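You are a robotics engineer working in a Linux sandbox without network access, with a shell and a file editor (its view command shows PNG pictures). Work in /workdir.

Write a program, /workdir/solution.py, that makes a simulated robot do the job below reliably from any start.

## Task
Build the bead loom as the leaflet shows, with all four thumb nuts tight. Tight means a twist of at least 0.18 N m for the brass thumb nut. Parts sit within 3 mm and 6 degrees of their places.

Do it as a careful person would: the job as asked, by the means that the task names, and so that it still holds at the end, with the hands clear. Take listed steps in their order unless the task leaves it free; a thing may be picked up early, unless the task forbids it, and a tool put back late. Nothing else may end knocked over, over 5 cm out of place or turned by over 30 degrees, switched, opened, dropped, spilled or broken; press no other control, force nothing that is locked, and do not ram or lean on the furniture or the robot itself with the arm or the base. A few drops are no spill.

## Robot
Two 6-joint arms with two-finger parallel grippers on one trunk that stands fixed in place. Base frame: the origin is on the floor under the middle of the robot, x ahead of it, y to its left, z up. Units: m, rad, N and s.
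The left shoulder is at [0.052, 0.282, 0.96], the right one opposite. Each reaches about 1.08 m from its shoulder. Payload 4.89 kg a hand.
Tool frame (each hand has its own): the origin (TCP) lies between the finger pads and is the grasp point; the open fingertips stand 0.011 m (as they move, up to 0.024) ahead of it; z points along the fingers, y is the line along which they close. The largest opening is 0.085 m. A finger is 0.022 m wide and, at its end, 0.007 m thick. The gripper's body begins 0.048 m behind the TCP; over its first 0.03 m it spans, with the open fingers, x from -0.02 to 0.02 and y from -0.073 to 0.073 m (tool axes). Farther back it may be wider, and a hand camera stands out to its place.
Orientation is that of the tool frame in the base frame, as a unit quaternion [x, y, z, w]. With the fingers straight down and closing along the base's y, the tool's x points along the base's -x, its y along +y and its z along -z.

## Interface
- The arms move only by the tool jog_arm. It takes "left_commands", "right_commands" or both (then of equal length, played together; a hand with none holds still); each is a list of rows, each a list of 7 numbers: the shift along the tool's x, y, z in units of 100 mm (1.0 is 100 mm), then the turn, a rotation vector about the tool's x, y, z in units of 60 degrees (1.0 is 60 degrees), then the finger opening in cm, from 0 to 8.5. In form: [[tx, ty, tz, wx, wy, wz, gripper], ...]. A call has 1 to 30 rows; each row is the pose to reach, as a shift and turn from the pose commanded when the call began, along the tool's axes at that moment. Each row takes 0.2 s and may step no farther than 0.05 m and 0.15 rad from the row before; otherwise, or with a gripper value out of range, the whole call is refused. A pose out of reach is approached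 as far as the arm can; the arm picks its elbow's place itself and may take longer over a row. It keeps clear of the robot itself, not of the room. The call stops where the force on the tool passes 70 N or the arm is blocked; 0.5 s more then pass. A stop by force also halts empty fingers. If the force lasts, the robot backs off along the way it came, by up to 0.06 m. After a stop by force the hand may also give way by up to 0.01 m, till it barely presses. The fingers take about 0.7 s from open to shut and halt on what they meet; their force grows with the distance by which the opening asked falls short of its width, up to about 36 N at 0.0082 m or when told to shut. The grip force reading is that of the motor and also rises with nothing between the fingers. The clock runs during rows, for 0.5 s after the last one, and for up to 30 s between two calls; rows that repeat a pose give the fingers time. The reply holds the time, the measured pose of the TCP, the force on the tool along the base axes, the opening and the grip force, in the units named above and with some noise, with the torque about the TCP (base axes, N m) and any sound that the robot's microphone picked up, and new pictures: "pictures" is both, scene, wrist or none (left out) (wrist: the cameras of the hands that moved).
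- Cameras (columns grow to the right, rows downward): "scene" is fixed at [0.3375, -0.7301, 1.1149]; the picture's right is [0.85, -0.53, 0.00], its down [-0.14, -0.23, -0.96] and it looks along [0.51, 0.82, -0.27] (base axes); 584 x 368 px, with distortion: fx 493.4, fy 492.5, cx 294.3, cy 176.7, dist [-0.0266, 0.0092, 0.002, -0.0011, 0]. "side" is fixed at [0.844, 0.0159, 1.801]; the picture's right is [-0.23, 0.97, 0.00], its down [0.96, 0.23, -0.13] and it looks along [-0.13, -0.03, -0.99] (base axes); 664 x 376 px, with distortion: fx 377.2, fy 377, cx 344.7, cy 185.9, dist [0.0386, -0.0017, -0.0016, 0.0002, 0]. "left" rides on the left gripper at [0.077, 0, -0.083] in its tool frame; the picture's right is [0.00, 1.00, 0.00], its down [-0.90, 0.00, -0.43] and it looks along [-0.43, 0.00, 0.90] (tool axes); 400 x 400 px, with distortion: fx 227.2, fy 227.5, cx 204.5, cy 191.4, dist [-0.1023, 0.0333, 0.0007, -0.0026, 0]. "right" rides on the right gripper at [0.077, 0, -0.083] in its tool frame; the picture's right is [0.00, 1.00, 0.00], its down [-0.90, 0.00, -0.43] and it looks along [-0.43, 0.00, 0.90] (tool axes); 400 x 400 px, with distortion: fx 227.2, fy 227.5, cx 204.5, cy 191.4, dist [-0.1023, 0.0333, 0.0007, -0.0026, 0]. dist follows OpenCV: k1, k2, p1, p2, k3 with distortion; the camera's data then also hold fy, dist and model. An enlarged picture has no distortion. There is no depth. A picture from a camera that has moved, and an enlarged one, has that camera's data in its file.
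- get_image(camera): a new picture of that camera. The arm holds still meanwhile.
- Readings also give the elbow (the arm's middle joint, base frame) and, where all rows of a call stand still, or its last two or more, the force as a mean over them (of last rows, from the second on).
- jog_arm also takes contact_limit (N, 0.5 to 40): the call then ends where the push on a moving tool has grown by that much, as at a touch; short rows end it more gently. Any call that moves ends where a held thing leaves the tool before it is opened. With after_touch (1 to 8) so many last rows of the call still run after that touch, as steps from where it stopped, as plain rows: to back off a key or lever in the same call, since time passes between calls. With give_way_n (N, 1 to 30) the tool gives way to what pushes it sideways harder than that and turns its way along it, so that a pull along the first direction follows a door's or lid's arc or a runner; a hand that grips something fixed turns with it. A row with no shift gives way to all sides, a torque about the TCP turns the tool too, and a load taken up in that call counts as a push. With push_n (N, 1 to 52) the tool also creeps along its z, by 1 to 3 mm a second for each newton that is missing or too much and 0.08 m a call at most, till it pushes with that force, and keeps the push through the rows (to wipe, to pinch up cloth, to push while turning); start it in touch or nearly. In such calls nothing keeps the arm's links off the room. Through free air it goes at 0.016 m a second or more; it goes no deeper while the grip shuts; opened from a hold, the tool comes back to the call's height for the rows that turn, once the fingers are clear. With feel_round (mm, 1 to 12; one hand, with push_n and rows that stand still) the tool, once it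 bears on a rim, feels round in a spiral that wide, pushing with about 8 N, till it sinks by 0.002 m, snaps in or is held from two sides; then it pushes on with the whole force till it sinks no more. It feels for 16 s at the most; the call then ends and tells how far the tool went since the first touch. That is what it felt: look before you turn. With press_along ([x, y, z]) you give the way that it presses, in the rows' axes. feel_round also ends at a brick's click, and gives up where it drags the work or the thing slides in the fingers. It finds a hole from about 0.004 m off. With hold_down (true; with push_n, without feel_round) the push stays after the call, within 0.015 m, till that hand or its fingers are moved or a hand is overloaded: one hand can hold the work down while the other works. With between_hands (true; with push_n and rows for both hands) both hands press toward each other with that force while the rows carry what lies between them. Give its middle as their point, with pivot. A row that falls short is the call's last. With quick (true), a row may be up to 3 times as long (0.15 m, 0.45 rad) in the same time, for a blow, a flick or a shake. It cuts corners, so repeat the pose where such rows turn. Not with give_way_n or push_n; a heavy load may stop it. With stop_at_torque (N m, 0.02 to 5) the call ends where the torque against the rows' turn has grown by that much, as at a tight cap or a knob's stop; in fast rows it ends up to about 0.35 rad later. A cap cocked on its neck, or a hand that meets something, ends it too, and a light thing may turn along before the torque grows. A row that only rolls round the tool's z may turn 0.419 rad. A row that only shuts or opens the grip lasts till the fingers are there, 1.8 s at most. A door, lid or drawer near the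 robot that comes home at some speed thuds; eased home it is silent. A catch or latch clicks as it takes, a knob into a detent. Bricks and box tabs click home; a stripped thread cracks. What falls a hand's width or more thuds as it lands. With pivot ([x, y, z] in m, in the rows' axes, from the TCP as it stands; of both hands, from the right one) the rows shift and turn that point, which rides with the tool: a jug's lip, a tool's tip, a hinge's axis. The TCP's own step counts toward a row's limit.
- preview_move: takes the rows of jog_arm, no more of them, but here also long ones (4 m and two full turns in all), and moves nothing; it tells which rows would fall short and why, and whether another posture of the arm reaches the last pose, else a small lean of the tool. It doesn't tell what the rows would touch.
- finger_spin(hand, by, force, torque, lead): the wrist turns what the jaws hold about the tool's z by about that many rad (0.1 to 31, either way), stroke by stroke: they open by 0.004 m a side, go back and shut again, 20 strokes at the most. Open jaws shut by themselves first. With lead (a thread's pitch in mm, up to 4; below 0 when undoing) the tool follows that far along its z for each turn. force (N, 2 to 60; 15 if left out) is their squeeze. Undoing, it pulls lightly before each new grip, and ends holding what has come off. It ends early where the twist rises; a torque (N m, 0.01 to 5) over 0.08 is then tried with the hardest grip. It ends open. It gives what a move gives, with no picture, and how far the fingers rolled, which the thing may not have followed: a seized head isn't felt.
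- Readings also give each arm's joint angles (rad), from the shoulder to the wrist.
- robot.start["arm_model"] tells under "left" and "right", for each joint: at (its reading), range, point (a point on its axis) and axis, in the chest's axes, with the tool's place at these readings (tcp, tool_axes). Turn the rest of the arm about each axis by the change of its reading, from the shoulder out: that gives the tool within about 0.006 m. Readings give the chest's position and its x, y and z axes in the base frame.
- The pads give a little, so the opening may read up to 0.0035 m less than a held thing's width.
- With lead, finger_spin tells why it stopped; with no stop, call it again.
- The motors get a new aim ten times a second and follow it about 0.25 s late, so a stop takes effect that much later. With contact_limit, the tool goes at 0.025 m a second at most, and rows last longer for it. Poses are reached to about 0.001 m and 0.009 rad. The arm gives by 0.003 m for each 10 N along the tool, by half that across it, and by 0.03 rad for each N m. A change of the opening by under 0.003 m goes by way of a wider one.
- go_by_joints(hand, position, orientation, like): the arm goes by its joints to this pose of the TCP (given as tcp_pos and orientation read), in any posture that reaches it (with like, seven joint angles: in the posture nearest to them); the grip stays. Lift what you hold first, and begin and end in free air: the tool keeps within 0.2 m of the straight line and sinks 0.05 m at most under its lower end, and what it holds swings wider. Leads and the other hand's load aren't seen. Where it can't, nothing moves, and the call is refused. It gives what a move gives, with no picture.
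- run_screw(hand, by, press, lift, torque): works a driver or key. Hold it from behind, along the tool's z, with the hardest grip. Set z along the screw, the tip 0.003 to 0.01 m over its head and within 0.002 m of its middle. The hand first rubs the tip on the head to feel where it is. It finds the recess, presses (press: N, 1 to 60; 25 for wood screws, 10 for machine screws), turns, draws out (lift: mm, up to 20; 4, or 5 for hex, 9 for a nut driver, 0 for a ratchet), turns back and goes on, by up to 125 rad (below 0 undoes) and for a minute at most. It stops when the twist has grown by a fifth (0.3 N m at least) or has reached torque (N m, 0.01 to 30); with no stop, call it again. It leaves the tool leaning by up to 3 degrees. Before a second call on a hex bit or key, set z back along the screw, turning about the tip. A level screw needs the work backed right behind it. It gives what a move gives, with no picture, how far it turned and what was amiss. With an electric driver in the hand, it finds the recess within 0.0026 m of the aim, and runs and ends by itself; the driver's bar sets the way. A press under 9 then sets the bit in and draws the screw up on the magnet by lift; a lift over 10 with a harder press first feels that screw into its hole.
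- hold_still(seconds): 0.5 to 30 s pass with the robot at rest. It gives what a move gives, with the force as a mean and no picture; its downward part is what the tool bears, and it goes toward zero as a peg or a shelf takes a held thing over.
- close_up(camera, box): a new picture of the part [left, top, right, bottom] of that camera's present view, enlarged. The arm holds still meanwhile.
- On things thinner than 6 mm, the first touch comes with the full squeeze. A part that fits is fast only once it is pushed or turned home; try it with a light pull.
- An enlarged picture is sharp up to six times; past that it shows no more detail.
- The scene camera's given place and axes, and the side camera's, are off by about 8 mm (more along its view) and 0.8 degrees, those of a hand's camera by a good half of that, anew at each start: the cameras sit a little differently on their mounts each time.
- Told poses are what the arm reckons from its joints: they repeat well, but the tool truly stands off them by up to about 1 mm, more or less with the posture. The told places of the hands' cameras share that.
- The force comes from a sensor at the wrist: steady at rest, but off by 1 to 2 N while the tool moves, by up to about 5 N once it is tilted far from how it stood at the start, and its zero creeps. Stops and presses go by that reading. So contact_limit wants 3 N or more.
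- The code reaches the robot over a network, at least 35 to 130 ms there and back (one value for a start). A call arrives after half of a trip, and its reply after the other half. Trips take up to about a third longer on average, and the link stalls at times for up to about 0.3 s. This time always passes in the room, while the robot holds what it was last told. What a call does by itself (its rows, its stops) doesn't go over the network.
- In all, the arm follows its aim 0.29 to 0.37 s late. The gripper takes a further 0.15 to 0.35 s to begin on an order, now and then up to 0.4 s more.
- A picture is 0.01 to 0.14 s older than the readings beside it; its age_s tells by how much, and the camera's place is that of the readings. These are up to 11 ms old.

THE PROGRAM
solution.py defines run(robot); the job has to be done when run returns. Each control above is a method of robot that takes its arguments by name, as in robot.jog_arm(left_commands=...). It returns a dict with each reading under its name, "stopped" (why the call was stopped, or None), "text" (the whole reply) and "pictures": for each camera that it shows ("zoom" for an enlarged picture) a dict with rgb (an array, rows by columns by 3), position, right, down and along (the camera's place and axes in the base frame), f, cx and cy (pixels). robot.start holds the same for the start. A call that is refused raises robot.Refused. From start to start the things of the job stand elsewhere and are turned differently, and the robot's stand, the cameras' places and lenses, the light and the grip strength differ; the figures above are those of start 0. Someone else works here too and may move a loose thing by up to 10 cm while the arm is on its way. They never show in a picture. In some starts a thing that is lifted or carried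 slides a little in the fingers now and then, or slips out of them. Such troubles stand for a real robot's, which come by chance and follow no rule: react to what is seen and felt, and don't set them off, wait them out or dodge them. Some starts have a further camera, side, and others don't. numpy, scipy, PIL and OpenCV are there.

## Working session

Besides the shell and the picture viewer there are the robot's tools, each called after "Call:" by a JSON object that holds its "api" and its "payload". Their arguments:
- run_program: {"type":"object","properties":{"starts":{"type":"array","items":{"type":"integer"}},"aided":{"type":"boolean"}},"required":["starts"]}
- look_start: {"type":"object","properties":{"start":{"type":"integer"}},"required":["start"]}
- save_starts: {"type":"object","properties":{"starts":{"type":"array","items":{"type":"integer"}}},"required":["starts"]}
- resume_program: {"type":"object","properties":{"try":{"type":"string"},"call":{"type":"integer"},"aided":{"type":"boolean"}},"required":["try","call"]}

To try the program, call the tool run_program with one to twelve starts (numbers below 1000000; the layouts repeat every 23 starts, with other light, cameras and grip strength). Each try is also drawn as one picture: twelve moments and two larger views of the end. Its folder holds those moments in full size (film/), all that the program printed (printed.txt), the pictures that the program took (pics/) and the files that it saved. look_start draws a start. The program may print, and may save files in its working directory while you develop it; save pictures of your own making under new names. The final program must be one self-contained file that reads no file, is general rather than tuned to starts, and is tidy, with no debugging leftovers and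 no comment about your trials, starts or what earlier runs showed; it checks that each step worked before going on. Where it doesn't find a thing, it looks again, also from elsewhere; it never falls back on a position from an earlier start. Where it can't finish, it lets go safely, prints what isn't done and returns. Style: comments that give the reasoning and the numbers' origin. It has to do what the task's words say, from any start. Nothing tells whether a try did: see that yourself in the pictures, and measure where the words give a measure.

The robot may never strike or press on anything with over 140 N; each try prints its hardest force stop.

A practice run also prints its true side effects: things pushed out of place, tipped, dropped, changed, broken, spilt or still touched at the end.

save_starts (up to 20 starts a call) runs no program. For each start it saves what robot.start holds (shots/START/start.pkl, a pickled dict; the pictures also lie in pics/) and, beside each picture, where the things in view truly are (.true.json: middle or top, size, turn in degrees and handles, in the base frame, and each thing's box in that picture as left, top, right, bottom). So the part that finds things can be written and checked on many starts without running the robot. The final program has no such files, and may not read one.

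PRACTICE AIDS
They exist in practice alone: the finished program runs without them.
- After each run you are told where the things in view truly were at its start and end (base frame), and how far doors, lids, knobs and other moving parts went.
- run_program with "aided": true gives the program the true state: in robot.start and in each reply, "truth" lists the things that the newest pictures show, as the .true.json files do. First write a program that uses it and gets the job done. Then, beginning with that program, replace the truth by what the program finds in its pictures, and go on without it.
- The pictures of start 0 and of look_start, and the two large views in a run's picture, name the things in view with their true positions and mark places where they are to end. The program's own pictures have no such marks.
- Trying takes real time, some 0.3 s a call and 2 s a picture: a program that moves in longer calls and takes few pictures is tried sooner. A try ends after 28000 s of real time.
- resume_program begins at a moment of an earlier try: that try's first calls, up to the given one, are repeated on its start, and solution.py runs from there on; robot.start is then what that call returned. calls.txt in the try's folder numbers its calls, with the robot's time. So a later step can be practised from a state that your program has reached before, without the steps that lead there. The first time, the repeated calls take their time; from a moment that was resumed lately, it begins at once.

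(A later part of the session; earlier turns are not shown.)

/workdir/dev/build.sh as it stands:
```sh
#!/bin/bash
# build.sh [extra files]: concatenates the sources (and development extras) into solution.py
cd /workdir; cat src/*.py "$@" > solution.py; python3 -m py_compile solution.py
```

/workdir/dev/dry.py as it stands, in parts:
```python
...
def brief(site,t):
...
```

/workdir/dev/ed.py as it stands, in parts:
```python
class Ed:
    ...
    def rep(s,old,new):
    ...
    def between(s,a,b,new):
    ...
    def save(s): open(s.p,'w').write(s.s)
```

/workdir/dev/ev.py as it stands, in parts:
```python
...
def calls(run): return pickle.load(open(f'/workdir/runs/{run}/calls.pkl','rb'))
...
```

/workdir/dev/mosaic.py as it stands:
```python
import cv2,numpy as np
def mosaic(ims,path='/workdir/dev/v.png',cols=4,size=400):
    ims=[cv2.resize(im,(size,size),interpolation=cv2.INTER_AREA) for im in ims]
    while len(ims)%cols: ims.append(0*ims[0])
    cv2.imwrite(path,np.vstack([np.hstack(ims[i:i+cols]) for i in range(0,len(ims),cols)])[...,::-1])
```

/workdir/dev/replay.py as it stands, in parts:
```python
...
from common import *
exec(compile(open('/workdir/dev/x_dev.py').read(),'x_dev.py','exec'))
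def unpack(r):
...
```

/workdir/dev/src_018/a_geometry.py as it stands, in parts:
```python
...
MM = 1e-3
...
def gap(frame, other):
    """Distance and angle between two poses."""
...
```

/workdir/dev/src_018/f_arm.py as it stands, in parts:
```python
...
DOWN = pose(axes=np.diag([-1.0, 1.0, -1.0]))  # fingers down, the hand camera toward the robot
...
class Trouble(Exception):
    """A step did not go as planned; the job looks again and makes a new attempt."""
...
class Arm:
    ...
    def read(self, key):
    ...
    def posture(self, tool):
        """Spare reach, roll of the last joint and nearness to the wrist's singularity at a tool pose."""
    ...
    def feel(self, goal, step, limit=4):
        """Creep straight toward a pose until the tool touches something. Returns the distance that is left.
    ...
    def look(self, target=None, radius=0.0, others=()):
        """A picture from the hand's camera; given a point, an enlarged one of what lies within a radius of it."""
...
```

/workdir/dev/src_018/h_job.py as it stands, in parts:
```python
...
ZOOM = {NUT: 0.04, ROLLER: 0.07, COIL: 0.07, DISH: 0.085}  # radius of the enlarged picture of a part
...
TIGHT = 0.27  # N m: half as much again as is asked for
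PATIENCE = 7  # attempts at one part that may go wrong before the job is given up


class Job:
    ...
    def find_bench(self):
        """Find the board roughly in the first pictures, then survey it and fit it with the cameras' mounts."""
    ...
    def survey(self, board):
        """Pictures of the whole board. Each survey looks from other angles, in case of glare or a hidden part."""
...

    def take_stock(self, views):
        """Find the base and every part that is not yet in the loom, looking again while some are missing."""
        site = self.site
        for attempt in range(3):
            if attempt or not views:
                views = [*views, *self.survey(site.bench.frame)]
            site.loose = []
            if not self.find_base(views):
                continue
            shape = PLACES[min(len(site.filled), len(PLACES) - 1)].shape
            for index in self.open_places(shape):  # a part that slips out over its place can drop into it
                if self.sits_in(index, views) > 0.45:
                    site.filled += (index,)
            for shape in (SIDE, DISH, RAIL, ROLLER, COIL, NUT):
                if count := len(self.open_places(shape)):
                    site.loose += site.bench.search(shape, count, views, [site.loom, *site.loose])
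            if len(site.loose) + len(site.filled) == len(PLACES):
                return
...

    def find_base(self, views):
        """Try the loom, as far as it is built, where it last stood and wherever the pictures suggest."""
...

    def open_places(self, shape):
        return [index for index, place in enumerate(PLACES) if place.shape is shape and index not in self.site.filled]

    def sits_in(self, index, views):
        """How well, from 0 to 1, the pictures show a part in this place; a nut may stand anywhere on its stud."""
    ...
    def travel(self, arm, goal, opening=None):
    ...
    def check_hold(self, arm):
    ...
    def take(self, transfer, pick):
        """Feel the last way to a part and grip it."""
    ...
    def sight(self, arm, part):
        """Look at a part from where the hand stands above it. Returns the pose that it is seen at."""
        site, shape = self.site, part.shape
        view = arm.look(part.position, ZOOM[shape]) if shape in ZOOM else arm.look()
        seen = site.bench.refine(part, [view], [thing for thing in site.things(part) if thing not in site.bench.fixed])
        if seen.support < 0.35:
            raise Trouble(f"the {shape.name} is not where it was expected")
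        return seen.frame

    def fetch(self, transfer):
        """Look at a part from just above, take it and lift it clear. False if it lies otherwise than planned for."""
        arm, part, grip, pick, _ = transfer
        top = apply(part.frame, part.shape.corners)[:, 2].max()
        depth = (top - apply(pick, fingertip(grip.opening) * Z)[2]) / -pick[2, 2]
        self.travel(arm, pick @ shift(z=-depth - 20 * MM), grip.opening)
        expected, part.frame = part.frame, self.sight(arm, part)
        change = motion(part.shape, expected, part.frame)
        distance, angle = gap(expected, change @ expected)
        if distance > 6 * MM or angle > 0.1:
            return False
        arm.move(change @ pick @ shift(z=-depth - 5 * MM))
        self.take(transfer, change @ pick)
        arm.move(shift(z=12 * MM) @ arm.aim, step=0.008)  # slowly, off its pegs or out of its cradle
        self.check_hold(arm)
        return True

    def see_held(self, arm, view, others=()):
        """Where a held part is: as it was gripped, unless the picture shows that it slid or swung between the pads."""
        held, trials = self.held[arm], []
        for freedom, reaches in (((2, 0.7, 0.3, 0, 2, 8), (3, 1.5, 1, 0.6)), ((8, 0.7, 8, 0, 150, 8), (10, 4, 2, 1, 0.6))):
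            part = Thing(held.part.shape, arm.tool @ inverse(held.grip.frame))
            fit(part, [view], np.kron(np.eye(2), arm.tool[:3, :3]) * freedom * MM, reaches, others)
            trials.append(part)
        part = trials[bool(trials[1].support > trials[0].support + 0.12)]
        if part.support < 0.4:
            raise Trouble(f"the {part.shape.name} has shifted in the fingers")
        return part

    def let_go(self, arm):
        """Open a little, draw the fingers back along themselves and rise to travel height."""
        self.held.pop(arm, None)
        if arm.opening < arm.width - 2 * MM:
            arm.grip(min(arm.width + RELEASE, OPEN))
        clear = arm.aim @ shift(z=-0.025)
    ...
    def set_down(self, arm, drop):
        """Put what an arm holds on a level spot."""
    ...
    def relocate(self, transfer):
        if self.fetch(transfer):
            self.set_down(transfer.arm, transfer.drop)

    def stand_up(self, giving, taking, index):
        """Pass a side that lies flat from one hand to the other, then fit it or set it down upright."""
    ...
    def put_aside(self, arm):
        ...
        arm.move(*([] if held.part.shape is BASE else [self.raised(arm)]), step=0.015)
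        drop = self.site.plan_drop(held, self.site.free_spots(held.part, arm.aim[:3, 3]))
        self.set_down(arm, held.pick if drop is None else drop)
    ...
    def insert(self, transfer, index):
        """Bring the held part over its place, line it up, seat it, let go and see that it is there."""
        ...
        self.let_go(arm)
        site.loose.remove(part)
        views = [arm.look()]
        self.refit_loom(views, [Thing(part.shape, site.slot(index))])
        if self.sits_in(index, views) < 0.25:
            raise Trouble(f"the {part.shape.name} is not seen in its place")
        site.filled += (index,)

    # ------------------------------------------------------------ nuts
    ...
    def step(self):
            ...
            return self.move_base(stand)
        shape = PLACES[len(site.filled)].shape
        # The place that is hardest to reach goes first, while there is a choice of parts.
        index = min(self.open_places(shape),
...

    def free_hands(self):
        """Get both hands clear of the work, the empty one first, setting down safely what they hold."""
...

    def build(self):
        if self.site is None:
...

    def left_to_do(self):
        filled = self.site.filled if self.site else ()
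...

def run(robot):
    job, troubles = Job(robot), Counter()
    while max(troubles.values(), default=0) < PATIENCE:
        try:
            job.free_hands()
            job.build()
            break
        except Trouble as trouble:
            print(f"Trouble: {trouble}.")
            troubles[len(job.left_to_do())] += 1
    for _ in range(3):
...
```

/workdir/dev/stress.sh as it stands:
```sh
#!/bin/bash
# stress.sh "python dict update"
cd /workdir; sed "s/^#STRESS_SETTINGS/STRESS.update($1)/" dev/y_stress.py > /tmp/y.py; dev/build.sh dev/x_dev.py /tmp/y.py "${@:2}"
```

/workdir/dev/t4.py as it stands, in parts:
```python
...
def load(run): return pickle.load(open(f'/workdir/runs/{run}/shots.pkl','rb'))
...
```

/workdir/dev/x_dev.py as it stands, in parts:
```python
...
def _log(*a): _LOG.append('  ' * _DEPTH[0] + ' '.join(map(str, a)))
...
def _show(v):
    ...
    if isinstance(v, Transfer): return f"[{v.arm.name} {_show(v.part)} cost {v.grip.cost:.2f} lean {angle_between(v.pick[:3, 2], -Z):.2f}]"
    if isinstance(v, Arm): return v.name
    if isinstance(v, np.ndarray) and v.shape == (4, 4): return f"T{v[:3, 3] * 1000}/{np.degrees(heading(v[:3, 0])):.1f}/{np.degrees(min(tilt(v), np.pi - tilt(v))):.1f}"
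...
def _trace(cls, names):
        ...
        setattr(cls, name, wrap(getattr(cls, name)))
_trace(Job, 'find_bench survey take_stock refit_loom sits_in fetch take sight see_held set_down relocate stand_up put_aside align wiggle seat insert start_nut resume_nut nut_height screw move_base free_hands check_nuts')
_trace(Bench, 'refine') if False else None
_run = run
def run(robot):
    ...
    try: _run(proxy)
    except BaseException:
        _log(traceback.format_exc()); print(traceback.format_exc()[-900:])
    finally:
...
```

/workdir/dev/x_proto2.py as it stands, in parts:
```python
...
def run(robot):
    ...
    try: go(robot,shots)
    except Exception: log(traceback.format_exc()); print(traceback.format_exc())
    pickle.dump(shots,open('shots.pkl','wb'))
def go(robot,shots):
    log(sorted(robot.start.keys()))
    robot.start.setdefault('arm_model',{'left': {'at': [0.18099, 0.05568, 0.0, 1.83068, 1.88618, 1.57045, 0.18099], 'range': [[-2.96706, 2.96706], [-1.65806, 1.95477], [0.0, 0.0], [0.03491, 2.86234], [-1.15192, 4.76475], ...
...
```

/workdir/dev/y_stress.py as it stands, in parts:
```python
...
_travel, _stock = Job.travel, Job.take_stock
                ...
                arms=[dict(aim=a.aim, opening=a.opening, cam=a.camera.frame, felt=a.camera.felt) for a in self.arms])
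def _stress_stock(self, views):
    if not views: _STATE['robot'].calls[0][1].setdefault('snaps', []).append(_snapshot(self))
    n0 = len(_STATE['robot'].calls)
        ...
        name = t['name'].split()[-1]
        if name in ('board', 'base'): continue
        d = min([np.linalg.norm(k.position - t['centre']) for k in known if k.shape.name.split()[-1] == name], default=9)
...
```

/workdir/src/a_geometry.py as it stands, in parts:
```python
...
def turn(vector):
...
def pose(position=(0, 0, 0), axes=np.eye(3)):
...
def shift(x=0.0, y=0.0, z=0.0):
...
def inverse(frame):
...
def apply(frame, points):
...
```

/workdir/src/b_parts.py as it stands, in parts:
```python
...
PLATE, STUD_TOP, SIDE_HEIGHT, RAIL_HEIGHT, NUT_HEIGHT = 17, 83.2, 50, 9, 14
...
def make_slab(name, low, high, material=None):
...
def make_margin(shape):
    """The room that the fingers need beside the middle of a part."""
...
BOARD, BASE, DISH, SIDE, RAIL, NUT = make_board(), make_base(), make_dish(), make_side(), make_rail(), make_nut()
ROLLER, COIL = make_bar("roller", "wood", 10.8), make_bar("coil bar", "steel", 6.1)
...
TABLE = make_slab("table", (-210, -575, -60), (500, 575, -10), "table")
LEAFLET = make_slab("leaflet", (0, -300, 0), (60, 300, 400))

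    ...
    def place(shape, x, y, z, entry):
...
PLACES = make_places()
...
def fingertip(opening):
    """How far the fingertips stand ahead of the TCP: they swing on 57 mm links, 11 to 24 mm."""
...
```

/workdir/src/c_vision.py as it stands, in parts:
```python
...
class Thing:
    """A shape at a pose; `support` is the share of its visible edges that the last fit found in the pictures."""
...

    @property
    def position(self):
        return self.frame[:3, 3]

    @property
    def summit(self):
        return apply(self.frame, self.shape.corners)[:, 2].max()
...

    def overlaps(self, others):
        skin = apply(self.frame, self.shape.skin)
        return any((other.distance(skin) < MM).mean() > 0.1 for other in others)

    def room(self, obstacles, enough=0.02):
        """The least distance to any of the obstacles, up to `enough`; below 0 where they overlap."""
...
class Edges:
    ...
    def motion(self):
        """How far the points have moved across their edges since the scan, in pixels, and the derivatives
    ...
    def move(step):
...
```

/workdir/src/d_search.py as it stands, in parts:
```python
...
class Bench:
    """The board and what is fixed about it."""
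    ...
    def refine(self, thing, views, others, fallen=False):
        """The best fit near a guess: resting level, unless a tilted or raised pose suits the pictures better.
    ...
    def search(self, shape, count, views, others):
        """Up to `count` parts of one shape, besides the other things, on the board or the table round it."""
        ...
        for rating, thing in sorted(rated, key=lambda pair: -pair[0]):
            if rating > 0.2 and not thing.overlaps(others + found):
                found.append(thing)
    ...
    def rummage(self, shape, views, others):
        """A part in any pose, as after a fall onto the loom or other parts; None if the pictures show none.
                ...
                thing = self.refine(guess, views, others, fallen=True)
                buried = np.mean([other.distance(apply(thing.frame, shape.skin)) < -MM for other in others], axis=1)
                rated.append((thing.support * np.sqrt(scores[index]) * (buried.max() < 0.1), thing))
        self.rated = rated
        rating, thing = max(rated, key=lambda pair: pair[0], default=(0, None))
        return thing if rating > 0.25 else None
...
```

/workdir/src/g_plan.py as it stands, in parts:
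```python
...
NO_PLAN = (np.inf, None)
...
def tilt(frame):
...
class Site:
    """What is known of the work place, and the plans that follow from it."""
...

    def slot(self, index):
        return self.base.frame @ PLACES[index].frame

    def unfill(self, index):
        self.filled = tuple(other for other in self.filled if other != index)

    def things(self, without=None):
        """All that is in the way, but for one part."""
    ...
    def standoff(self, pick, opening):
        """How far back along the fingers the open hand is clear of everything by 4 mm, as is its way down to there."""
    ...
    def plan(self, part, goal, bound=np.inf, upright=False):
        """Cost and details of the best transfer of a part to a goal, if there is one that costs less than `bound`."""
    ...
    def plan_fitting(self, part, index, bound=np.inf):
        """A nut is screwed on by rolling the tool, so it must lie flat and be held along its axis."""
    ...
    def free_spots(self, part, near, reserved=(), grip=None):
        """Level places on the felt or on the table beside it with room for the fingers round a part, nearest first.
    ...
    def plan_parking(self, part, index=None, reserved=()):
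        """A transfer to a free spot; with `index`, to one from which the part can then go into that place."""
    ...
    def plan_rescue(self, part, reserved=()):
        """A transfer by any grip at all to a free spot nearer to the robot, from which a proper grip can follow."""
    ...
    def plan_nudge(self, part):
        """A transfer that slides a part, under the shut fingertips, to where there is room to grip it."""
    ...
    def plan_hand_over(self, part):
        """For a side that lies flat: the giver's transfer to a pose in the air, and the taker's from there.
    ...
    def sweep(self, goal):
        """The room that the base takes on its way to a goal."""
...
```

```bash
cd /workdir && cat > /tmp/e1.py <<'EOF'
import sys; sys.path.insert(0,'/workdir/dev')
from ed import Ed
Ed('c_vision.py').rep('''    def overlaps(self, others):
        skin = apply(self.frame, self.shape.skin)
        return any((other.distance(skin) < MM).mean() > 0.1 for other in others)
''','''    def overlap(self, others):
        """The greatest share of its surface that lies in or on one of the others."""
        skin = apply(self.frame, self.shape.skin)
        return max((other.distance(skin) < MM).mean() for other in others)
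''').save()
Ed('d_search.py').rep('not thing.overlaps(others + found):','thing.overlap(others + found) < 0.1:').rep('''                buried = np.mean([other.distance(apply(thing.frame, shape.skin)) < -MM for other in others], axis=1)
                rated.append((thing.support * np.sqrt(scores[index]) * (buried.max() < 0.1), thing))
        self.rated = rated
''','''                if thing.overlap(others) < 0.5:  # it may lie on another part, but not be one of them
                    rated.append((thing.support * np.sqrt(scores[index]), thing))
''').save()

e=Ed('h_job.py')
e.rep('''PATIENCE = 7  # attempts at one part that may go wrong before the job is given up
''','''PATIENCE = 16  # steps without a further part fitted, before the job is given up; clearing the way takes up to 5
''')
e.between('    def take_stock(self, views):','    def find_base(self, views):','''    def take_stock(self):
        """Find the base and every part that is not yet in the loom, looking again while some are missing."""
        views = self.survey(self.site.bench.frame) if self.site else self.find_bench()
        site = self.site
        for attempt in range(3):
            if attempt:
                views += self.survey(site.bench.frame)
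            if self.find_base(views) and self.find_parts(views):
                return
        if site.base is None:
            raise Trouble("the base was not found")

    def find_parts(self, views):
        """Find the loose parts, first as they usually lie and then in any pose. True if none is missing."""
        site = self.site
        for index in self.open_places(self.next_shape):  # a part that slips out over its place can drop into it
            if self.sits_in(index, views) > 0.45:
                site.filled += (index,)
        counts = {shape: len(self.open_places(shape)) for shape in (SIDE, DISH, RAIL, ROLLER, COIL, NUT)}
        counts, site.loose = {shape: count for shape, count in counts.items() if count}, []
        for shape, count in counts.items():
            site.loose += site.bench.search(shape, count, views, [site.loom, *site.loose])
        for shape, count in counts.items():
            found = [part for part in site.loose if part.shape is shape]
            weakest = min(found + [Thing(shape, None)] * (count - len(found)), key=lambda part: part.support)
            if weakest.support < 0.55:
                others = [part for part in site.loose if part is not weakest]
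                part = site.bench.rummage(shape, views, [*site.pieces, *others])
                if part and part.support > weakest.support + 0.1:
                    site.loose = [*others, part]
        return len(site.loose) == sum(counts.values())

''')
e.rep('''    def open_places(self, shape):
''','''    @property
    def next_shape(self):
        return next((place.shape for index, place in enumerate(PLACES) if index not in self.site.filled), NUT)

    def open_places(self, shape):
''')
e.between('        view = arm.look(part.position, ZOOM[shape]) if shape in ZOOM else arm.look()','    def see_held(','''        view = arm.look(part.position, ZOOM[shape]) if shape in ZOOM else arm.look()
        others = [thing for thing in site.things(part) if thing not in site.bench.fixed]
        seen = site.bench.refine(part, [view], others)
        if seen.support < 0.55 and shape is not BASE:
            fallen = site.bench.refine(part, [view], others, fallen=True)
            seen = fallen if fallen.support > seen.support + 0.2 else seen
        if seen.support < 0.35:
            raise Trouble(f"the {shape.name} is not where it was expected")
        return seen.frame

    def approach(self, transfer):
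        """Look at a part from just above and come as near as is safe at speed.

        Returns the motion that corrects the plan, or None if the part lies too differently for that.
        """
        arm, part, grip, pick, _ = transfer
        depth = (part.summit - apply(pick, fingertip(grip.opening) * Z)[2]) / -pick[2, 2]
        near = max(depth + 5 * MM, self.site.standoff(pick, grip.opening))
        self.travel(arm, pick @ shift(z=-max(depth + 20 * MM, near)), grip.opening)
        expected, part.frame = part.frame, self.sight(arm, part)
        change = motion(part.shape, expected, part.frame)
        distance, angle = gap(expected, change @ expected)
        if distance > 6 * MM or angle > 0.1:
            return None
        arm.move(change @ pick @ shift(z=-near))
        return change

    def fetch(self, transfer):
        """Take a part and lift it clear. False if it lies otherwise than planned for."""
        if (change := self.approach(transfer)) is None:
            return False
        self.take(transfer, change @ transfer.pick)
        transfer.arm.move(shift(z=12 * MM) @ transfer.arm.aim, step=0.008)  # slowly, off its pegs or out of its cradle
        self.check_hold(transfer.arm)
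        return True

    def nudge(self, transfer):
        """Slide a part out of a tight corner under the shut fingertips, which press on it with about 7 N."""
        arm, _, grip, pick, drop = transfer
        if (change := self.approach(transfer)) is not None:
            self.site.tried.append(grip)
            arm.feel(shift(z=-8 * MM) @ change @ pick, 1.5 * MM)
            pressed = shift(z=-2 * MM) @ arm.aim
            arm.move(pressed, drop @ inverse(pick) @ pressed, step=0.004)
            self.let_go(arm)
            self.take_stock()

''')
e.rep('self.site.free_spots(held.part, arm.aim[:3, 3]))','self.site.free_spots(held.part, arm.aim[:3, 3], grip=held.grip))')
e.between('        shape = PLACES[len(site.filled)].shape\n','    def free_hands(self):','''        return self.fit_part(self.next_shape)

    def fit_part(self, shape):
        """Fit a part of this shape, or else bring one, or what crowds it, into a better position."""
        site = self.site
        # The place that is hardest to reach goes first, while there is a choice of parts.
        index = min(self.open_places(shape),
                    key=lambda index: max(arm.posture(pose(site.slot(index)[:3, 3]) @ DOWN)[0] for arm in self.arms))
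        parts = [part for part in site.loose if part.shape is shape]
        best = NO_PLAN
        for part in parts:
            best = min(best, site.plan_fitting(part, index, best[0]), key=lambda plan: plan[0])
        if transfer := best[1]:
            if self.fetch(transfer):
                (self.start_nut if shape is NUT else self.insert)(transfer, index)
            return None
        for part in parts:
            if shape is SIDE and tilt(part.frame) > 1 and (transfers := site.plan_hand_over(part)):
                return self.stand_up(*transfers, index)
            if transfer := site.plan_parking(part, index):
                return self.relocate(transfer)
        margins = [Thing(make_margin(shape), part.frame) for part in parts]
        return self.clear_away(parts + [part for part in site.loose if part not in parts and part.room(margins) < 5 * MM],
                               f"no {shape.name} was found that can be taken")

    def clear_away(self, parts, complaint, reserved=()):
        """Move one of these parts to a free spot, by whatever grip there is room for, or else slide it."""
        for part in parts:
            if transfer := self.site.plan_rescue(part, reserved):
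                return self.relocate(transfer)
        for part in parts:
            if transfer := self.site.plan_nudge(part):
                return self.nudge(transfer)
        raise Trouble(complaint)

    def move_base(self, stand):
        """Clear the way for the base, one part at a time, then bring it within reach."""
        site = self.site
        blockers = site.blockers(stand)
        for part in blockers:
            if transfer := site.plan_parking(part, reserved=site.sweep(stand)):
                return self.relocate(transfer)
        if not blockers and (transfer := site.plan(site.base, stand)[1]):
            return self.relocate(transfer)
        return self.clear_away(blockers, "the base cannot be brought within reach", site.sweep(stand))

''')
e.between('    def build(self):','    def left_to_do(self):','''    def attempt(self, *actions):
        """Run some actions in turn. False if one of them ran into trouble."""
        try:
            for action in actions:
                action()
        except Trouble as trouble:
            print(f"Trouble: {trouble}.")
            return False
        return True

''')
e.between('def run(robot):',None,'''def run(robot):
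    job, steps, in_order = Job(robot), Counter(), False
    while (undone := job.left_to_do()) and steps[len(undone)] < PATIENCE:
        steps[len(undone)] += 1
        in_order = job.attempt(job.step) if in_order else job.attempt(job.free_hands, job.take_stock, job.step)
    for _ in range(3):
        if job.attempt(job.free_hands):
            break
    print("Not done: " + ", ".join(undone) + "." if undone else "The loom is built and all four nuts are tight.")
''')
e.save()

g=Ed('g_plan.py')
g.rep('''    def slot(self, index):
''','''    @property
    def pieces(self):
        return [self.base, *(Thing(PLACES[index].shape, self.slot(index)) for index in self.filled)]

    def slot(self, index):
''').save()
EOF
python3 /tmp/e1.py && grep -n "tried" src/*.py
```

```text
src/d_search.py:142:        A part that has `fallen` is tried every way up.
src/g_plan.py:97:        self.tried = []  # the grips used since the last step that went well
src/g_plan.py:139:                       for other in self.tried if other.width == grip.width)
src/h_job.py:166:        self.site.tried.append(grip)
src/h_job.py:218:            self.site.tried.append(grip)
```

```bash
cd /workdir && cat > /tmp/e2.py <<'EOF'
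import sys; sys.path.insert(0,'/workdir/dev')
from ed import Ed
e=Ed('h_job.py')
e.rep('''        parts = [part for part in site.loose if part.shape is shape]
        best = NO_PLAN
''','''        strays = [part for part in site.loose if part.room([Thing(LOOM_ROOM, site.base.frame)]) < 0]
        parts = [part for part in strays or site.loose if part.shape is shape]  # what lies on the loom goes first
        best = NO_PLAN
''')
e.between('        margins = [Thing(make_margin(shape), part.frame) for part in parts]','    def free_hands(self):','''        return self.clear_away(strays or parts, f"no {shape.name} was found that can be taken")

    def clear_away(self, parts, complaint, reserved=()):
        """Move one of these parts to a free spot by whatever grip there is room for, or else its neighbour,
        or else slide one of them."""
        site = self.site
        margins = [Thing(make_margin(part.shape), part.frame) for part in parts]
        neighbours = [part for part in site.loose if part not in parts and part.room(margins) < 5 * MM]
        for part in parts + neighbours:
            transfer = site.plan_parking(part, reserved=reserved) if part in neighbours or reserved else None
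            if transfer := transfer or site.plan_rescue(part, reserved):
                return self.relocate(transfer)
        for part in parts + neighbours:
            if transfer := site.plan_nudge(part):
                return self.nudge(transfer)
        raise Trouble(complaint)

    def move_base(self, stand):
        """Clear the way for the base, one part at a time, then bring it within reach."""
        site = self.site
        blockers = site.blockers(stand)
        if not blockers and (transfer := site.plan(site.base, stand)[1]):
            return self.relocate(transfer)
        return self.clear_away(blockers, "the base cannot be brought within reach", site.sweep(stand))

''')
e.rep('''            self.set_down(transfer.arm, transfer.drop)
''','''            self.set_down(transfer.arm, transfer.drop)
            self.site.tried.clear()
''')
e.rep('''            raise Trouble(f"the {part.shape.name} is not seen in its place")
        site.filled += (index,)
''','''            raise Trouble(f"the {part.shape.name} is not seen in its place")
        site.fill(index)
''')
e.rep('''        site.loose.remove(part)
        site.filled += (index,)
''','''        site.loose.remove(part)
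        site.fill(index)
''')
e.rep('''                site.filled += (index,)
''','''                site.fill(index)
''')
e.save()
Ed('g_plan.py').rep('''    def unfill(self, index):
''','''    def fill(self, index):
        self.filled, self.tried = (*self.filled, index), []

    def unfill(self, index):
''').rep("# the grips used since the last step that went well","# the grips used since a part was last fitted or moved as planned").save()
Ed('b_parts.py').rep('''LEAFLET = make_slab(''','''LOOM_ROOM = make_slab("loom's room", (-133, -51, PLATE + 1), (133, 51, 110))
LEAFLET = make_slab(''').save()
s=open('/workdir/dev/y_stress.py').read()
s=s.replace('''def _stress_stock(self, views):
    if not views: _STATE''','''def _stress_stock(self):
    if self.site and self.site.base: _STATE''').replace('_stock(self, views)','_stock(self)')
open('/workdir/dev/y_stress.py','w').write(s)
s=open('/workdir/dev/x_dev.py').read()
s=s.replace("free_hands check_nuts","free_hands nudge clear_away find_parts")
s=s.replace("_trace(Bench, 'refine') if False else None","_trace(Bench, 'rummage')")
s=s.replace("if isinstance(v, Arm): return v.name","if isinstance(v, (Arm, Shape)): return v.name")
open('/workdir/dev/x_dev.py','w').write(s)
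EOF
python3 /tmp/e2.py && (timeout 560 python3 dev/dry.py 0 1 2 3 4 5 6 7 8 9 > /tmp/d1.txt 2>&1 & timeout 560 python3 dev/dry.py 10 11 12 13 14 15 16 17 18 19 > /tmp/d2.txt 2>&1; wait); cat /tmp/d1.txt /tmp/d2.txt | python3 -c "
import sys
for l in sys.stdin:
    p=l.rstrip().split(' | '); print(p[0][:45],'::',[x for x in p if 'PARK' in x or 'TROUBLE' in x or 'HAND' in x])"
```

```text
0 [0.81 0.02] 17 2s worst 1 R nut(-41,-73) sp :: ['0 [0.81 0.02] 17 2s worst 1 R nut(-41,-73) sp125/62 PARK(-99,100)', 'R nut(-62,-135) sp171/217 PARK(-59,-399)', 'L base(64,0) sp27/65 PARK(-5,-7)', 'R nut(-175,-123) g0.40 lean0.38 sp214/217 PARK(-140,-119)']
1 [0.86 0.03] 16 2s worst 1 L dish(-81,6) sp1 :: ['1 [0.86 0.03] 16 2s worst 1 L dish(-81,6) sp114/191 PARK(-79,420)', 'R nut(-43,-150) sp112/179 PARK(-69,-399)', 'L base(64,0) sp32/148 PARK(-75,20)']
2 [0.63 0.52] 13 1s worst 0 L dish(-74,74) sp :: []
3 [0.81 0.02] 15 1s worst 0 L nut(-44,129) sp :: ['3 [0.81 0.02] 15 1s worst 0 L nut(-44,129) sp171/128 PARK(-99,-39)', 'L base(64,0) sp27/65 PARK(-5,-7)']
4 [0.81 0.12] 17 2s worst 1 L dish(-64,104) s :: ['4 [0.81 0.12] 17 2s worst 1 L dish(-64,104) sp214/208 PARK(-59,420)', 'R nut(-103,-90) sp134/242 PARK(-99,-399)', 'L base(64,0) sp73/159 PARK(-65,-21)', 'R nut(-176,-226) lean0.40 sp210/217 PARK(-140,-219)']
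5 [ 0.86 -0.02] 17 2s worst 0 L nut(-42,-71)  :: ['5 [ 0.86 -0.02] 17 2s worst 0 L nut(-42,-71) g0.22 lean0.15 lean0.15 sp47/240 PARK(-120,240)', 'R nut(-23,-14) sp59/130 PARK(-19,-399)', 'R base(65,0) sp27/115 PARK(-55,6)', 'L side(53,411) g0.45 lean0.79 sp117/124 HANDOVER u45 ok', 'L nut(-174,160) g0.40 lean0.38 sp239/197 PARK(-140,180)']
6 [0.81 0.07] 16 2s worst 1 L dish(-59,7) sp1 :: ['6 [0.81 0.07] 16 2s worst 1 L dish(-59,7) sp157/216 PARK(-59,420)', 'R nut(-42,-106) sp118/193 PARK(-39,-399)', 'L base(64,0) sp51/116 PARK(-35,-7)']
7 [0.86 0.02] 17 3s worst 1 L dish(-68,92) sp :: ['7 [0.86 0.02] 17 3s worst 1 L dish(-68,92) sp135/180 PARK(-69,420)', 'L base(65,0) sp27/99 PARK(-45,-21)', 'L nut(-172,85) g0.45 lean0.68 lean0.30 sp215/99 PARK(-140,80)', 'R nut(-172,-248) g0.45 lean0.80 lean0.30 sp152/135 PARK(-140,-239)']
8 [0.81 0.07] 15 1s worst 1 L dish(-59,88) sp :: ['8 [0.81 0.07] 15 1s worst 1 L dish(-59,88) sp189/216 PARK(-59,420)', 'L base(64,0) sp51/116 PARK(-35,-7)']
9 [0.86 0.07] 17 2s worst 1 L dish(-126,102)  :: ['9 [0.86 0.07] 17 2s worst 1 L dish(-126,102) sp210/222 PARK(-130,500)', 'L nut(-153,-78) sp152/240 PARK(-140,240)', 'L base(65,0) sp45/161 PARK(-84,-7)', 'L side(-78,391) g0.85 lean0.79 sp250/125 HANDOVER u45 ok', 'R nut(-173,-167) g0.22 lean0.67 lean0.15 sp223/143 PARK(-140,-199)']
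10 [ 0.86 -0.02] 17 2s worst 1 L dish(-44,93) :: ['10 [ 0.86 -0.02] 17 2s worst 1 L dish(-44,93) g0.15 sp101/165 PARK(-39,420)', 'R nut(-37,-3) sp67/149 PARK(-39,-399)', 'R base(65,0) sp27/115 PARK(-55,6)', 'R nut(-173,-231) g0.22 lean0.67 lean0.15 sp149/188 PARK(-140,-239)']
11 [0.86 0.07] 18 2s worst 1 L dish(-112,43)  :: ['11 [0.86 0.07] 18 2s worst 1 L dish(-112,43) sp176/216 PARK(-109,420)', 'R nut(-60,-143) sp106/144 PARK(-39,-399)', 'L base(65,0) sp45/147 PARK(-75,-21)', 'L nut(-172,197) g0.22 lean0.74 lean0.15 sp138/190 PARK(-140,200)', 'R nut(-99,-370) lean0.40 sp227/202 PARK(-99,-399)']
12 [0.86 0.02] 18 2s worst 1 L dish(-53,13) s :: ['12 [0.86 0.02] 18 2s worst 1 L dish(-53,13) sp87/229 PARK(-120,420)', 'R nut(-24,-112) sp81/128 PARK(-19,-399)', 'L base(65,0) sp27/114 PARK(-55,-7)', 'L side(84,400) g0.85 lean0.79 sp85/213 HANDOVER u45 ok', 'R nut(-177,-272) lean0.28 sp214/228 PARK(-140,-279)', 'L nut(-173,162) g0.22 lean0.67 lean0.15 sp176/165 PARK(-140,160)']
13 [0.86 0.12] 18 2s worst 0 L dish(-74,75) s :: ['13 [0.86 0.12] 18 2s worst 0 L dish(-74,75) sp169/180 PARK(-79,420)', 'L side(-162,227) sp283/80 PARK(0,500)', 'R nut(-153,-93) sp136/233 PARK(-140,-399)', 'L nut(-105,-34) sp158/114 PARK(-9,200)', 'L base(46,13) sp47/151 PARK(-104,-21)', 'L side(120,390) g0.85 lean0.79 sp44/152 HANDOVER u45 ok']
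14 [0.81 0.12] 18 2s worst 0 R dish(-84,-109) :: ['14 [0.81 0.12] 18 2s worst 0 R dish(-84,-109) sp130/257 PARK(-109,-419)', 'R nut(-99,-16) sp86/107 PARK(40,-399)', 'L nut(-132,129) sp279/278 PARK(-130,400)', 'L base(64,0) sp73/174 PARK(-74,-7)', 'R nut(-175,-17) lean0.40 sp216/208 PARK(-140,-199)']
15 [ 0.81 -0.02] 16 2s worst 1 L dish(-75,75) :: ['15 [ 0.81 -0.02] 16 2s worst 1 L dish(-75,75) sp156/239 PARK(-79,420)', 'R base(64,0) sp27/67 PARK(-5,6)', 'R nut(-173,-236) g0.22 lean0.76 lean0.15 sp93/236 PARK(-140,-239)']
16 [ 0.81 -0.02] 16 1s worst 0 R nut(-54,-82) :: ['16 [ 0.81 -0.02] 16 1s worst 0 R nut(-54,-82) sp162/159 PARK(-99,-19)', 'R base(64,0) sp27/66 PARK(-5,6)', 'L nut(-178,45) lean0.28 sp279/177 PARK(-140,40)']
17 [0.81 0.07] 16 2s worst 1 L nut(-20,81) sp :: ['17 [0.81 0.07] 16 2s worst 1 L nut(-20,81) sp149/234 PARK(-130,80)', 'L base(64,0) sp51/116 PARK(-35,-7)', 'L nut(-173,210) g0.22 lean0.79 lean0.15 sp83/238 PARK(-140,200)']
18 [0.81 0.02] 16 2s worst 1 R dish(-107,-96) :: ['18 [0.81 0.02] 16 2s worst 1 R dish(-107,-96) sp195/268 PARK(-140,-419)', 'L base(64,0) sp27/65 PARK(-5,-7)', 'L nut(-174,176) g0.22 lean0.67 lean0.15 sp123/220 PARK(-140,180)']
19 [ 0.81 -0.02] 16 1s worst 0 L dish(-85,21) :: ['19 [ 0.81 -0.02] 16 1s worst 0 L dish(-85,21) sp138/128 PARK(-120,-19)', 'L nut(-21,117) sp126/182 PARK(-99,120)', 'R base(64,0) sp27/66 PARK(-5,6)']
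```

```bash
cd /workdir && cat > dev/resume.py <<'EOF'
# resume.py RUN SNAPINDEX ["stress settings"]: builds a solution that goes on from a snapshot of a stress run; prints the call number
import sys,pickle,base64,zlib,subprocess
run,k=sys.argv[1],int(sys.argv[2])
C=pickle.load(open(f'/workdir/runs/{run}/calls.pkl','rb'))
s=C[0][1]['snaps'][k]; start=C[0][1].get('origin',C[0][2]); readings={}
for m,a,r in C[:s['call']+1]:
    if not isinstance(r,str): readings.update({a:b for a,b in r.items() if a not in('pictures','truth','text')})
start=dict(start,pictures={h:start['pictures'][h] for h in('left','right')})
blob=base64.b64encode(zlib.compress(pickle.dumps((start,readings,s,C[0][1].get('offset',0))))).decode()
open('/tmp/z.py','w').write('''

import base64, zlib
_ORIGIN, _READ, _SNAP, _OFF = pickle.loads(zlib.decompress(base64.b64decode("%s")))
_init = Job.__init__
def _resume_init(self, robot):
    start = dict(_ORIGIN, pictures={k: dict(p, rgb=cv2.imdecode(np.frombuffer(p['rgb'], np.uint8), 1)) for k, p in _ORIGIN['pictures'].items()})
    robot.start = start
    robot.calls[0][1].update(origin=_ORIGIN, offset=_OFF + _SNAP['call'])
    robot.calls[0][2].update({k: v for k, v in _READ.items() if k not in robot.calls[0][2]})
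    _init(self, robot)
    self.arms[0].readings.update(_READ)
    for arm, a in zip(self.arms, _SNAP['arms']):
        arm.aim, arm.opening, arm.camera.frame, arm.camera.felt = a['aim'], a['opening'], a['cam'], a['felt']
    self.site = Site(Bench(_SNAP['bench']), self.arms)
    self.site.base, self.site.filled, self.tight, self.surveys = Thing(BASE, _SNAP['base']), _SNAP['filled'], _SNAP['tight'], _SNAP['surveys']
Job.__init__ = _resume_init
''' % blob)
subprocess.run(['/workdir/dev/stress.sh',sys.argv[3] if len(sys.argv)>3 else 'p=0','/tmp/z.py'])
print('snaps',len(C[0][1]['snaps']),'call',C[0][1].get('offset',0)+s['call'],'(own %d)'%s['call'],'filled',s['filled'])
EOF
python3 dev/resume.py 019_start6 -1 "p=0, stop=5"; sed -n 1,3p runs/019_start6/calls.txt; tail -3 runs/019_start6/calls.txt; ls runs/019_start6; grep -c . runs/019_start6/log.txt; grep "^ *#" runs/019_start6/log.txt | tail -2
```

```text
snaps 10 call 383 (own 383) filled (0, 1, 2, 3)
1 1.9 s jog_arm
2 4.5 s jog_arm
3 5.7 s jog_arm
404 815.8 s get_image
405 825.5 s jog_arm
406 829.3 s jog_arm
calls.pkl
calls.txt
film
film.png
log.txt
pics
printed.txt
solution.py
715
  #405 t=825.5 R 2rows  [772.2 -52.5 964.1] F [-0.3 -0.1 -1. ] Tz -0.010 w 25.6 j -0.34 
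  #406 t=829.3 R 15rows  [ 460.3 -420.  1009.6] F [ 0.1 -0.3  0.3] Tz 0.010 w 25.2 j -0.34 
```

Call:
{"api": "resume_program", "payload": {"try": "019_start6", "call": 383, "aided": true}}

```text
start 6: the program ran to its end; ended at 882 s after 49 calls; force stops 0; side effects: none; picture: runs/020_start6/film.png
truly, at the start (base frame, m): bead loom base middle [0.875, 0.075, 0.792], turned -90.0 degrees; teal bead dish middle [0.751, 0.082, 0.759], turned 87.0 degrees; notched loom side middle [0.81, 0.265, 0.775], turned 0.0 degrees; loom cap rail middle [0.81, -0.115, 0.762], turned 0.0 degrees; warp roller middle [0.885, 0.384, 0.766], turned -90.0 degrees; coil bar middle [0.885, -0.231, 0.766], turned -90.0 degrees; notched loom side middle [0.81, 0.32, 0.775], turned 0.0 degrees; loom cap rail middle [0.81, -0.165, 0.762], turned 0.0 degrees; warp roller middle [0.75, 0.384, 0.766], turned -90.0 degrees; coil bar middle [0.75, -0.231, 0.766], turned -90.0 degrees; brass thumb nut middle [0.662, 0.042, 0.757], turned 22.0 degrees; brass thumb nut middle [0.768, -0.032, 0.757], turned 97.0 degrees; brass thumb nut middle [0.628, -0.083, 0.747], turned -165.0 degrees; brass thumb nut middle [0.668, 0.18, 0.757], turned -20.0 degrees; blue bead board middle [0.81, 0.075, 0.753], turned -90.0 degrees
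truly, at the end (base frame, m): bead loom base middle [0.774, 0.068, 0.792], turned -89.0 degrees; teal bead dish middle [0.774, 0.069, 0.776], turned 91.0 degrees; notched loom side middle [0.734, 0.067, 0.792], turned -89.0 degrees; loom cap rail middle [0.81, -0.115, 0.762], turned 0.0 degrees; warp roller middle [0.772, 0.18, 0.791], turned 92.0 degrees; coil bar middle [0.885, -0.231, 0.766], turned -90.0 degrees; notched loom side middle [0.814, 0.069, 0.792], turned -89.0 degrees; loom cap rail middle [0.81, -0.165, 0.762], turned 0.0 degrees; warp roller middle [0.778, -0.044, 0.791], turned -89.0 degrees; coil bar middle [0.75, -0.231, 0.766], turned -90.0 degrees; brass thumb nut middle [0.662, 0.042, 0.757], turned 22.0 degrees; brass thumb nut middle [0.771, -0.325, 0.747], turned 78.0 degrees; brass thumb nut middle [0.628, -0.083, 0.747], turned -165.0 degrees; brass thumb nut middle [0.668, 0.18, 0.757], turned -20.0 degrees; blue bead board middle [0.81, 0.075, 0.753], turned -90.0 degrees; bead loom leaflet middle [1.089, 0.073, 0.873], turned -93.0 degrees
~~~~^^^^^^^^^^
  File "solution.py", line 1971, in attempt
    action()
    ~~~~~~^^
  File "solution.py", line 1910, in step
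    return self.fit_part(self.next_shape)
           ~~~~~~~~~~~~~^^^^^^^^^^^^^^^^^
  File "solution.py", line 1924, in fit_part
    if self.fetch(transfer):
       ~~~~~~~~~~^^^^^^^^^^
  File "solution.py", line 2047, in g
    try: r = f(self, *a, **k)
             ~^^^^^^^^^^^^^^^
  File "solution.py", line 1664, in fetch
    if (change := self.approach(transfer)) is None:
                  ~~~~~~~~~~~~~^^^^^^^^^^
  File "solution.py", line 1653, in approach
    self.travel(arm, pick @ shift(z=-max(depth + 20 * MM, near)), grip.opening)
    ~~~~~~~~~~~^^^^^^^^^^^^^^^^^^^^^^^^^^^^^^^^^^^^^^^^^^^^^^^^^^^^^^^^^^^^^^^^
  File "solution.py", line 2084, in _stress_travel
    if n >= STRESS['stop']: raise _End()
                            ^^^^^^^^^^^^
<run_path>._End

t 882.1 calls 50 cpu 14
```

```bash
cd /workdir && cut -c1-200 runs/020_start6/log.txt | grep -v "#.*get_image\|^    #.*rows  \[" | head -60
```

```text
> free_hands
> take_stock
  > survey T[809.7  74.5 750.6]/-0.0/0.0
  > find_parts .
    > sits_in 4 . = 0.1648 
  < find_parts = True 
    rail@[ 809.  -116.   762.6] yaw -0.1 tilt 0.0 s=0.87 err [-1.  -1.   0.6] true yaw 0.0 tilt 0
    rail@[ 808.9 -165.9  762.6] yaw -0.0 tilt 0.0 s=0.81 err [-1.1 -0.9  0.6] true yaw 0.0 tilt 0
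    roller@[822.2 226.5 761.4] yaw 1.7 tilt 0.0 s=0.64 err [ 0.2 -0.5  0.4] true yaw 92.0 tilt 99
    coil bar@[ 748.2 -231.5  766.6] yaw -0.2 tilt 0.0 s=0.67 err [-1.8 -0.5  0.6] true yaw -90.0 tilt 15
    coil bar@[ 882.5 -232.8  766.6] yaw 2.7 tilt 0.0 s=0.61 err [-2.5 -1.8  0.6] true yaw -90.0 tilt 15
    nut@[ 768.6 -324.7  747.6] yaw 8.7 tilt 0.0 s=0.93 err [-2.4  0.3  0.6] true yaw 78.0 tilt 0
    nut@[627.  -84.  747.6] yaw -4.0 tilt 0.0 s=0.84 err [-1.  -1.   0.6] true yaw -165.0 tilt 0
    nut@[667.8 179.2 757.6] yaw -4.0 tilt 0.0 s=0.75 err [-0.2 -0.8  0.6] true yaw -20.0 tilt 0
    nut@[661.   40.9 757.6] yaw 13.6 tilt 0.0 s=0.68 err [-1.  -1.1  0.6] true yaw 22.0 tilt 0
TRUTH MISSED bead loom leaflet [1089.   73.  873.] on base [   0.6 -315.3  122.4] -93.0 0 [0.74, 1.005] d 9000.0
> clear_away . no roller was found that can be taken
  > relocate [left roller@[822.2 226.5 761.4] yaw 1.7 tilt 0.0 s=0.64 err [ 0.2 -0.5  0.4] true yaw 92.0 tilt 99 cost 0.24 lean 0.00]
    > fetch [left roller@[822.2 226.5 761.4] yaw 1.7 tilt 0.0 s=0.64 err [ 0.2 -0.5  0.4] true yaw 92.0 tilt 99 cost 0.24 lean 0.00]
      #22 t=832.8 R 15rows  [ 460.2 -419.9 1009.8] F [ 1.   0.1 -0.6] Tz 0.020 w 25.2 j -0.34 
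      #23 t=836.9 L 17rows  [845.9 227.5 814.8] F [0.5 0.5 0.3] Tz 0.020 w 32.4 j 0.10 
      > sight left roller@[822.2 226.5 761.4] yaw 1.7 tilt 0.0 s=0.64 err [ 0.2 -0.5  0.4] true yaw 92.0 tilt 99
        #24 t=None close_up {'camera': 'left', 'box': [85, 49, 320, 284]}
      < sight = T[823.8 227.1 761.4]/1.9/0.0 err [1.8 0.1 0.4] true yaw 92.0 tilt 99
      #25 t=838.2 L 2rows  [847.7 227.5 799.8] F [0.3 0.3 0.7] Tz 0.010 w 32.4 j 0.11 
      > take [left roller@[823.8 227.1 761.4] yaw 1.9 tilt 0.0 s=0.64 err [1.8 0.1 0.4] true yaw 92.0 tilt 99 cost 0.24 lean 0.00] T[847.8 227.9 783.2]/-178.1/0.0
        #26 t=840.0 L 5rows {'contact_limit': 4} [848.  227.8 782.8] F [-0.1  0.5  0.8] Tz 0.020 w 32.4 j 0.11 
        #27 t=841.6 L 1rows  [848.  227.8 782.8] F [-0.2  0.2  0.6] Tz 0.030 w 21.6 j 0.11 
      #28 t=843.0 L 3rows  [847.6 227.5 794.6] F [ 0.3  0.1 -0.2] Tz 0.030 w 21.6 j 0.11 
    < fetch = True 
    > set_down left T[719.8 250.6 783.2]/90.0/0.0
      #29 t=847.8 L 20rows  [719.9 251.4 879.5] F [0.3 0.4 0.1] Tz 0.030 w 21.2 j -1.52 
      #30 t=852.3 L 19rows {'contact_limit': 4} [719.5 250.5 789.1] F [0.  0.2 0.2] Tz 0.020 w 21.2 j -1.51 
      #31 t=854.3 L 6rows {'contact_limit': 4} [719.6 250.5 782.8] F [ 0.4 -0.3  1.4] Tz 0.020 w 21.2 j -1.51 STOP stopped in row 6 (left hand): the force on the tool changed by as much
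      #32 t=855.7 L 1rows  [719.5 250.5 782.8] F [0.5 0.1 0.4] Tz 0.020 w 31.7 j -1.51 
      #33 t=857.5 L 5rows  [719.5 250.6 870.9] F [0.3 0.  0.2] Tz 0.000 w 31.7 j -1.51 
      > sight left roller@[719.8 274.8 761.8] yaw -90.0 tilt 0.0 s=0.64 err [-0.2 -1.2  0.8] true yaw 0.0 tilt 105
        #34 t=None close_up {'camera': 'left', 'box': [119, 59, 287, 227]}
      < sight = T[720.3 275.8 761.4]/-90.1/0.0 err [ 0.3 -0.2  0.4] true yaw 0.0 tilt 105
> fetch [left roller@[720.3 275.8 761.4] yaw -90.1 tilt 0.0 s=0.64 err [ 0.3 -0.2  0.4] true yaw 0.0 tilt 105 cost 0.00 lean 0.00]
  #35 t=860.2 L 7rows  [720.  275.4 814.1] F [-0.1  0.3  0.1] Tz 0.040 w 40.3 j -1.55 
  > sight left roller@[720.3 275.8 761.4] yaw -90.1 tilt 0.0 s=0.64 err [ 0.3 -0.2  0.4] true yaw 0.0 tilt 105
    #36 t=None close_up {'camera': 'left', 'box': [93, 91, 314, 312]}
  < sight = T[720.4 275.5 761.4]/-90.0/0.0 err [ 0.4 -0.5  0.4] true yaw 0.0 tilt 105
  #37 t=861.5 L 2rows  [720.1 275.5 799.1] F [-0.1  0.1  0.4] Tz 0.030 w 40.3 j -1.56 
  > take [left roller@[720.4 275.5 761.4] yaw -90.0 tilt 0.0 s=0.64 err [ 0.4 -0.5  0.4] true yaw 0.0 tilt 105 cost 0.00 lean 0.00] T[720.4 275.5 778.2]/90.0/0.0
    #38 t=863.5 L 6rows {'contact_limit': 4} [720.4 275.5 777.8] F [0.2 0.1 0.5] Tz 0.020 w 40.3 j -1.56 
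  #40 t=866.2 L 3rows  [720.4 275.5 790.3] F [ 0.   0.  -0.2] Tz 0.010 w 21.2 j -1.56 
< fetch = True 
> insert [left roller@[720.4 275.5 761.4] yaw -90.0 tilt 0.0 s=0.64 err [  0.4  -0.5 -11.6] true yaw 0.0 tilt 105 cost 0.00 lean 0.00] 4
  #41 t=871.0 L 20rows  [772.3 179.4 874.2] F [ 0.3  0.1 -0.1] Tz 0.020 w 21.2 j 0.16 
  > align left T[112.   0.  41.]/-90.0/0.0
    > see_held left . = roller@[772.  179.3 858.1] yaw 1.2 tilt 0.2 s=0.72 err [-0.  -0.7  1.1] true yaw 91.0 tilt 105 
    > refit_loom . . = 0.6872 base@[774.8  67.4 750.6] yaw 91.4 tilt 0.0 s=0.76 err [ 0.8 -0.6  0.6] true yaw -89.0 tilt 0
  < align = T[772.4 179.5 807.7]/-178.8/0.1 
  > seat left T[772.4 179.5 807.7]/-178.8/0.1 0.0368
    #44 t=875.5 L 12rows {'contact_limit': 4} [772.3 179.7 825.4] F [0.  0.1 0.4] Tz 0.020 w 21.2 j 0.17 
    #45 t=876.9 L 3rows {'contact_limit': 4} [772.4 179.7 812.9] F [0.2 0.6 0.3] Tz 0.030 w 21.2 j 0.17 
    #46 t=878.9 L 7rows {'contact_limit': 4} [772.7 179.7 808. ] F [-0.4  0.9  1.8] Tz 0.020 w 21.2 j 0.17 STOP stopped in row 7 (left hand): the force on the tool changed by as much
  < seat = True 
```

```bash
cd /workdir && sed -i 's/    except BaseException:\n        _log(traceback/XX/' dev/x_dev.py && python3 - <<'EOF'
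s=open('/workdir/dev/x_dev.py').read()
s=s.replace('''    except BaseException:
        _log(traceback.format_exc()); print(traceback.format_exc()[-900:])''','''    except Exception:
        _log(traceback.format_exc()); print(traceback.format_exc()[-900:])
    except BaseException as e:
        print('END', type(e).__name__)''')
open('/workdir/dev/x_dev.py','w').write(s)
s=open('/workdir/dev/y_stress.py').read()
s=s.replace("if name in ('board', 'base'): continue","if name in ('board', 'base', 'leaflet'): continue")
open('/workdir/dev/y_stress.py','w').write(s)
EOF
cat > dev/brief.sh <<'EOF'
#!/bin/bash
# brief.sh RUN: the main lines of a log
grep -E "^(> |DROP|LOST|TRUTH| *!!| *DROP| *> (relocate|nudge|rummage|put_aside|stand_up|flip)| *< rummage|Traceback|\w*Error)" /workdir/runs/$1/log.txt | grep -v "> free_hands\|^> take_stock" | sed -E 's/ +/ /g; s/ true yaw / ty /' | cut -c1-${2:-170}
EOF
chmod +x dev/brief.sh; python3 dev/resume.py 019_start8 -1 "p=0, stop=5"
```

```text
snaps 4 call 194 (own 194) filled (0, 1, 2)
```

Call:
{"api": "resume_program", "payload": {"try": "019_start8", "call": 194, "aided": true}}

```text
start 8: the program ran to its end; ended at 655 s after 116 calls; force stops 0; side effects: none; picture: runs/021_start8/film.png
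truly, at the start (base frame, m): bead loom base middle [0.875, 0.075, 0.792], turned -90.0 degrees; teal bead dish middle [0.751, 0.163, 0.759], turned 88.0 degrees; notched loom side middle [0.81, 0.265, 0.775], turned 0.0 degrees; loom cap rail middle [0.81, -0.115, 0.762], turned 0.0 degrees; warp roller middle [0.885, 0.384, 0.766], turned -90.0 degrees; coil bar middle [0.885, -0.231, 0.766], turned -90.0 degrees; notched loom side middle [0.81, 0.32, 0.775], turned 0.0 degrees; loom cap rail middle [0.81, -0.165, 0.762], turned 0.0 degrees; warp roller middle [0.75, 0.384, 0.766], turned -90.0 degrees; coil bar middle [0.75, -0.231, 0.766], turned -90.0 degrees; brass thumb nut middle [0.652, -0.047, 0.757], turned -71.0 degrees; brass thumb nut middle [0.661, -0.269, 0.757], turned 72.0 degrees; brass thumb nut middle [0.621, 0.115, 0.747], turned -111.0 degrees; brass thumb nut middle [0.619, 0.172, 0.747], turned -27.0 degrees; blue bead board middle [0.81, 0.075, 0.753], turned -90.0 degrees
truly, at the end (base frame, m): bead loom base middle [0.774, 0.067, 0.792], turned -89.0 degrees; teal bead dish middle [0.774, 0.067, 0.776], turned 91.0 degrees; notched loom side middle [0.734, 0.066, 0.792], turned 91.0 degrees; loom cap rail middle [0.81, -0.115, 0.762], turned 0.0 degrees; warp roller middle [0.771, 0.179, 0.791], turned -89.0 degrees; coil bar middle [0.885, -0.231, 0.766], turned -90.0 degrees; notched loom side middle [0.814, 0.068, 0.792], turned -89.0 degrees; loom cap rail middle [0.81, -0.165, 0.762], turned 0.0 degrees; warp roller middle [0.775, -0.045, 0.791], turned -89.0 degrees; coil bar middle [0.75, -0.231, 0.766], turned -90.0 degrees; brass thumb nut middle [0.652, -0.047, 0.757], turned -71.0 degrees; brass thumb nut middle [0.661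, -0.269, 0.757], turned 72.0 degrees; brass thumb nut middle [0.621, 0.115, 0.747], turned -111.0 degrees; brass thumb nut middle [0.619, 0.172, 0.747], turned -27.0 degrees; blue bead board middle [0.81, 0.075, 0.753], turned -90.0 degrees; bead loom leaflet middle [1.097, 0.127, 0.873], turned -93.0 degrees
Trouble: the roller is not where it was expected.
END _End
t 654.5 calls 117 cpu 82
```

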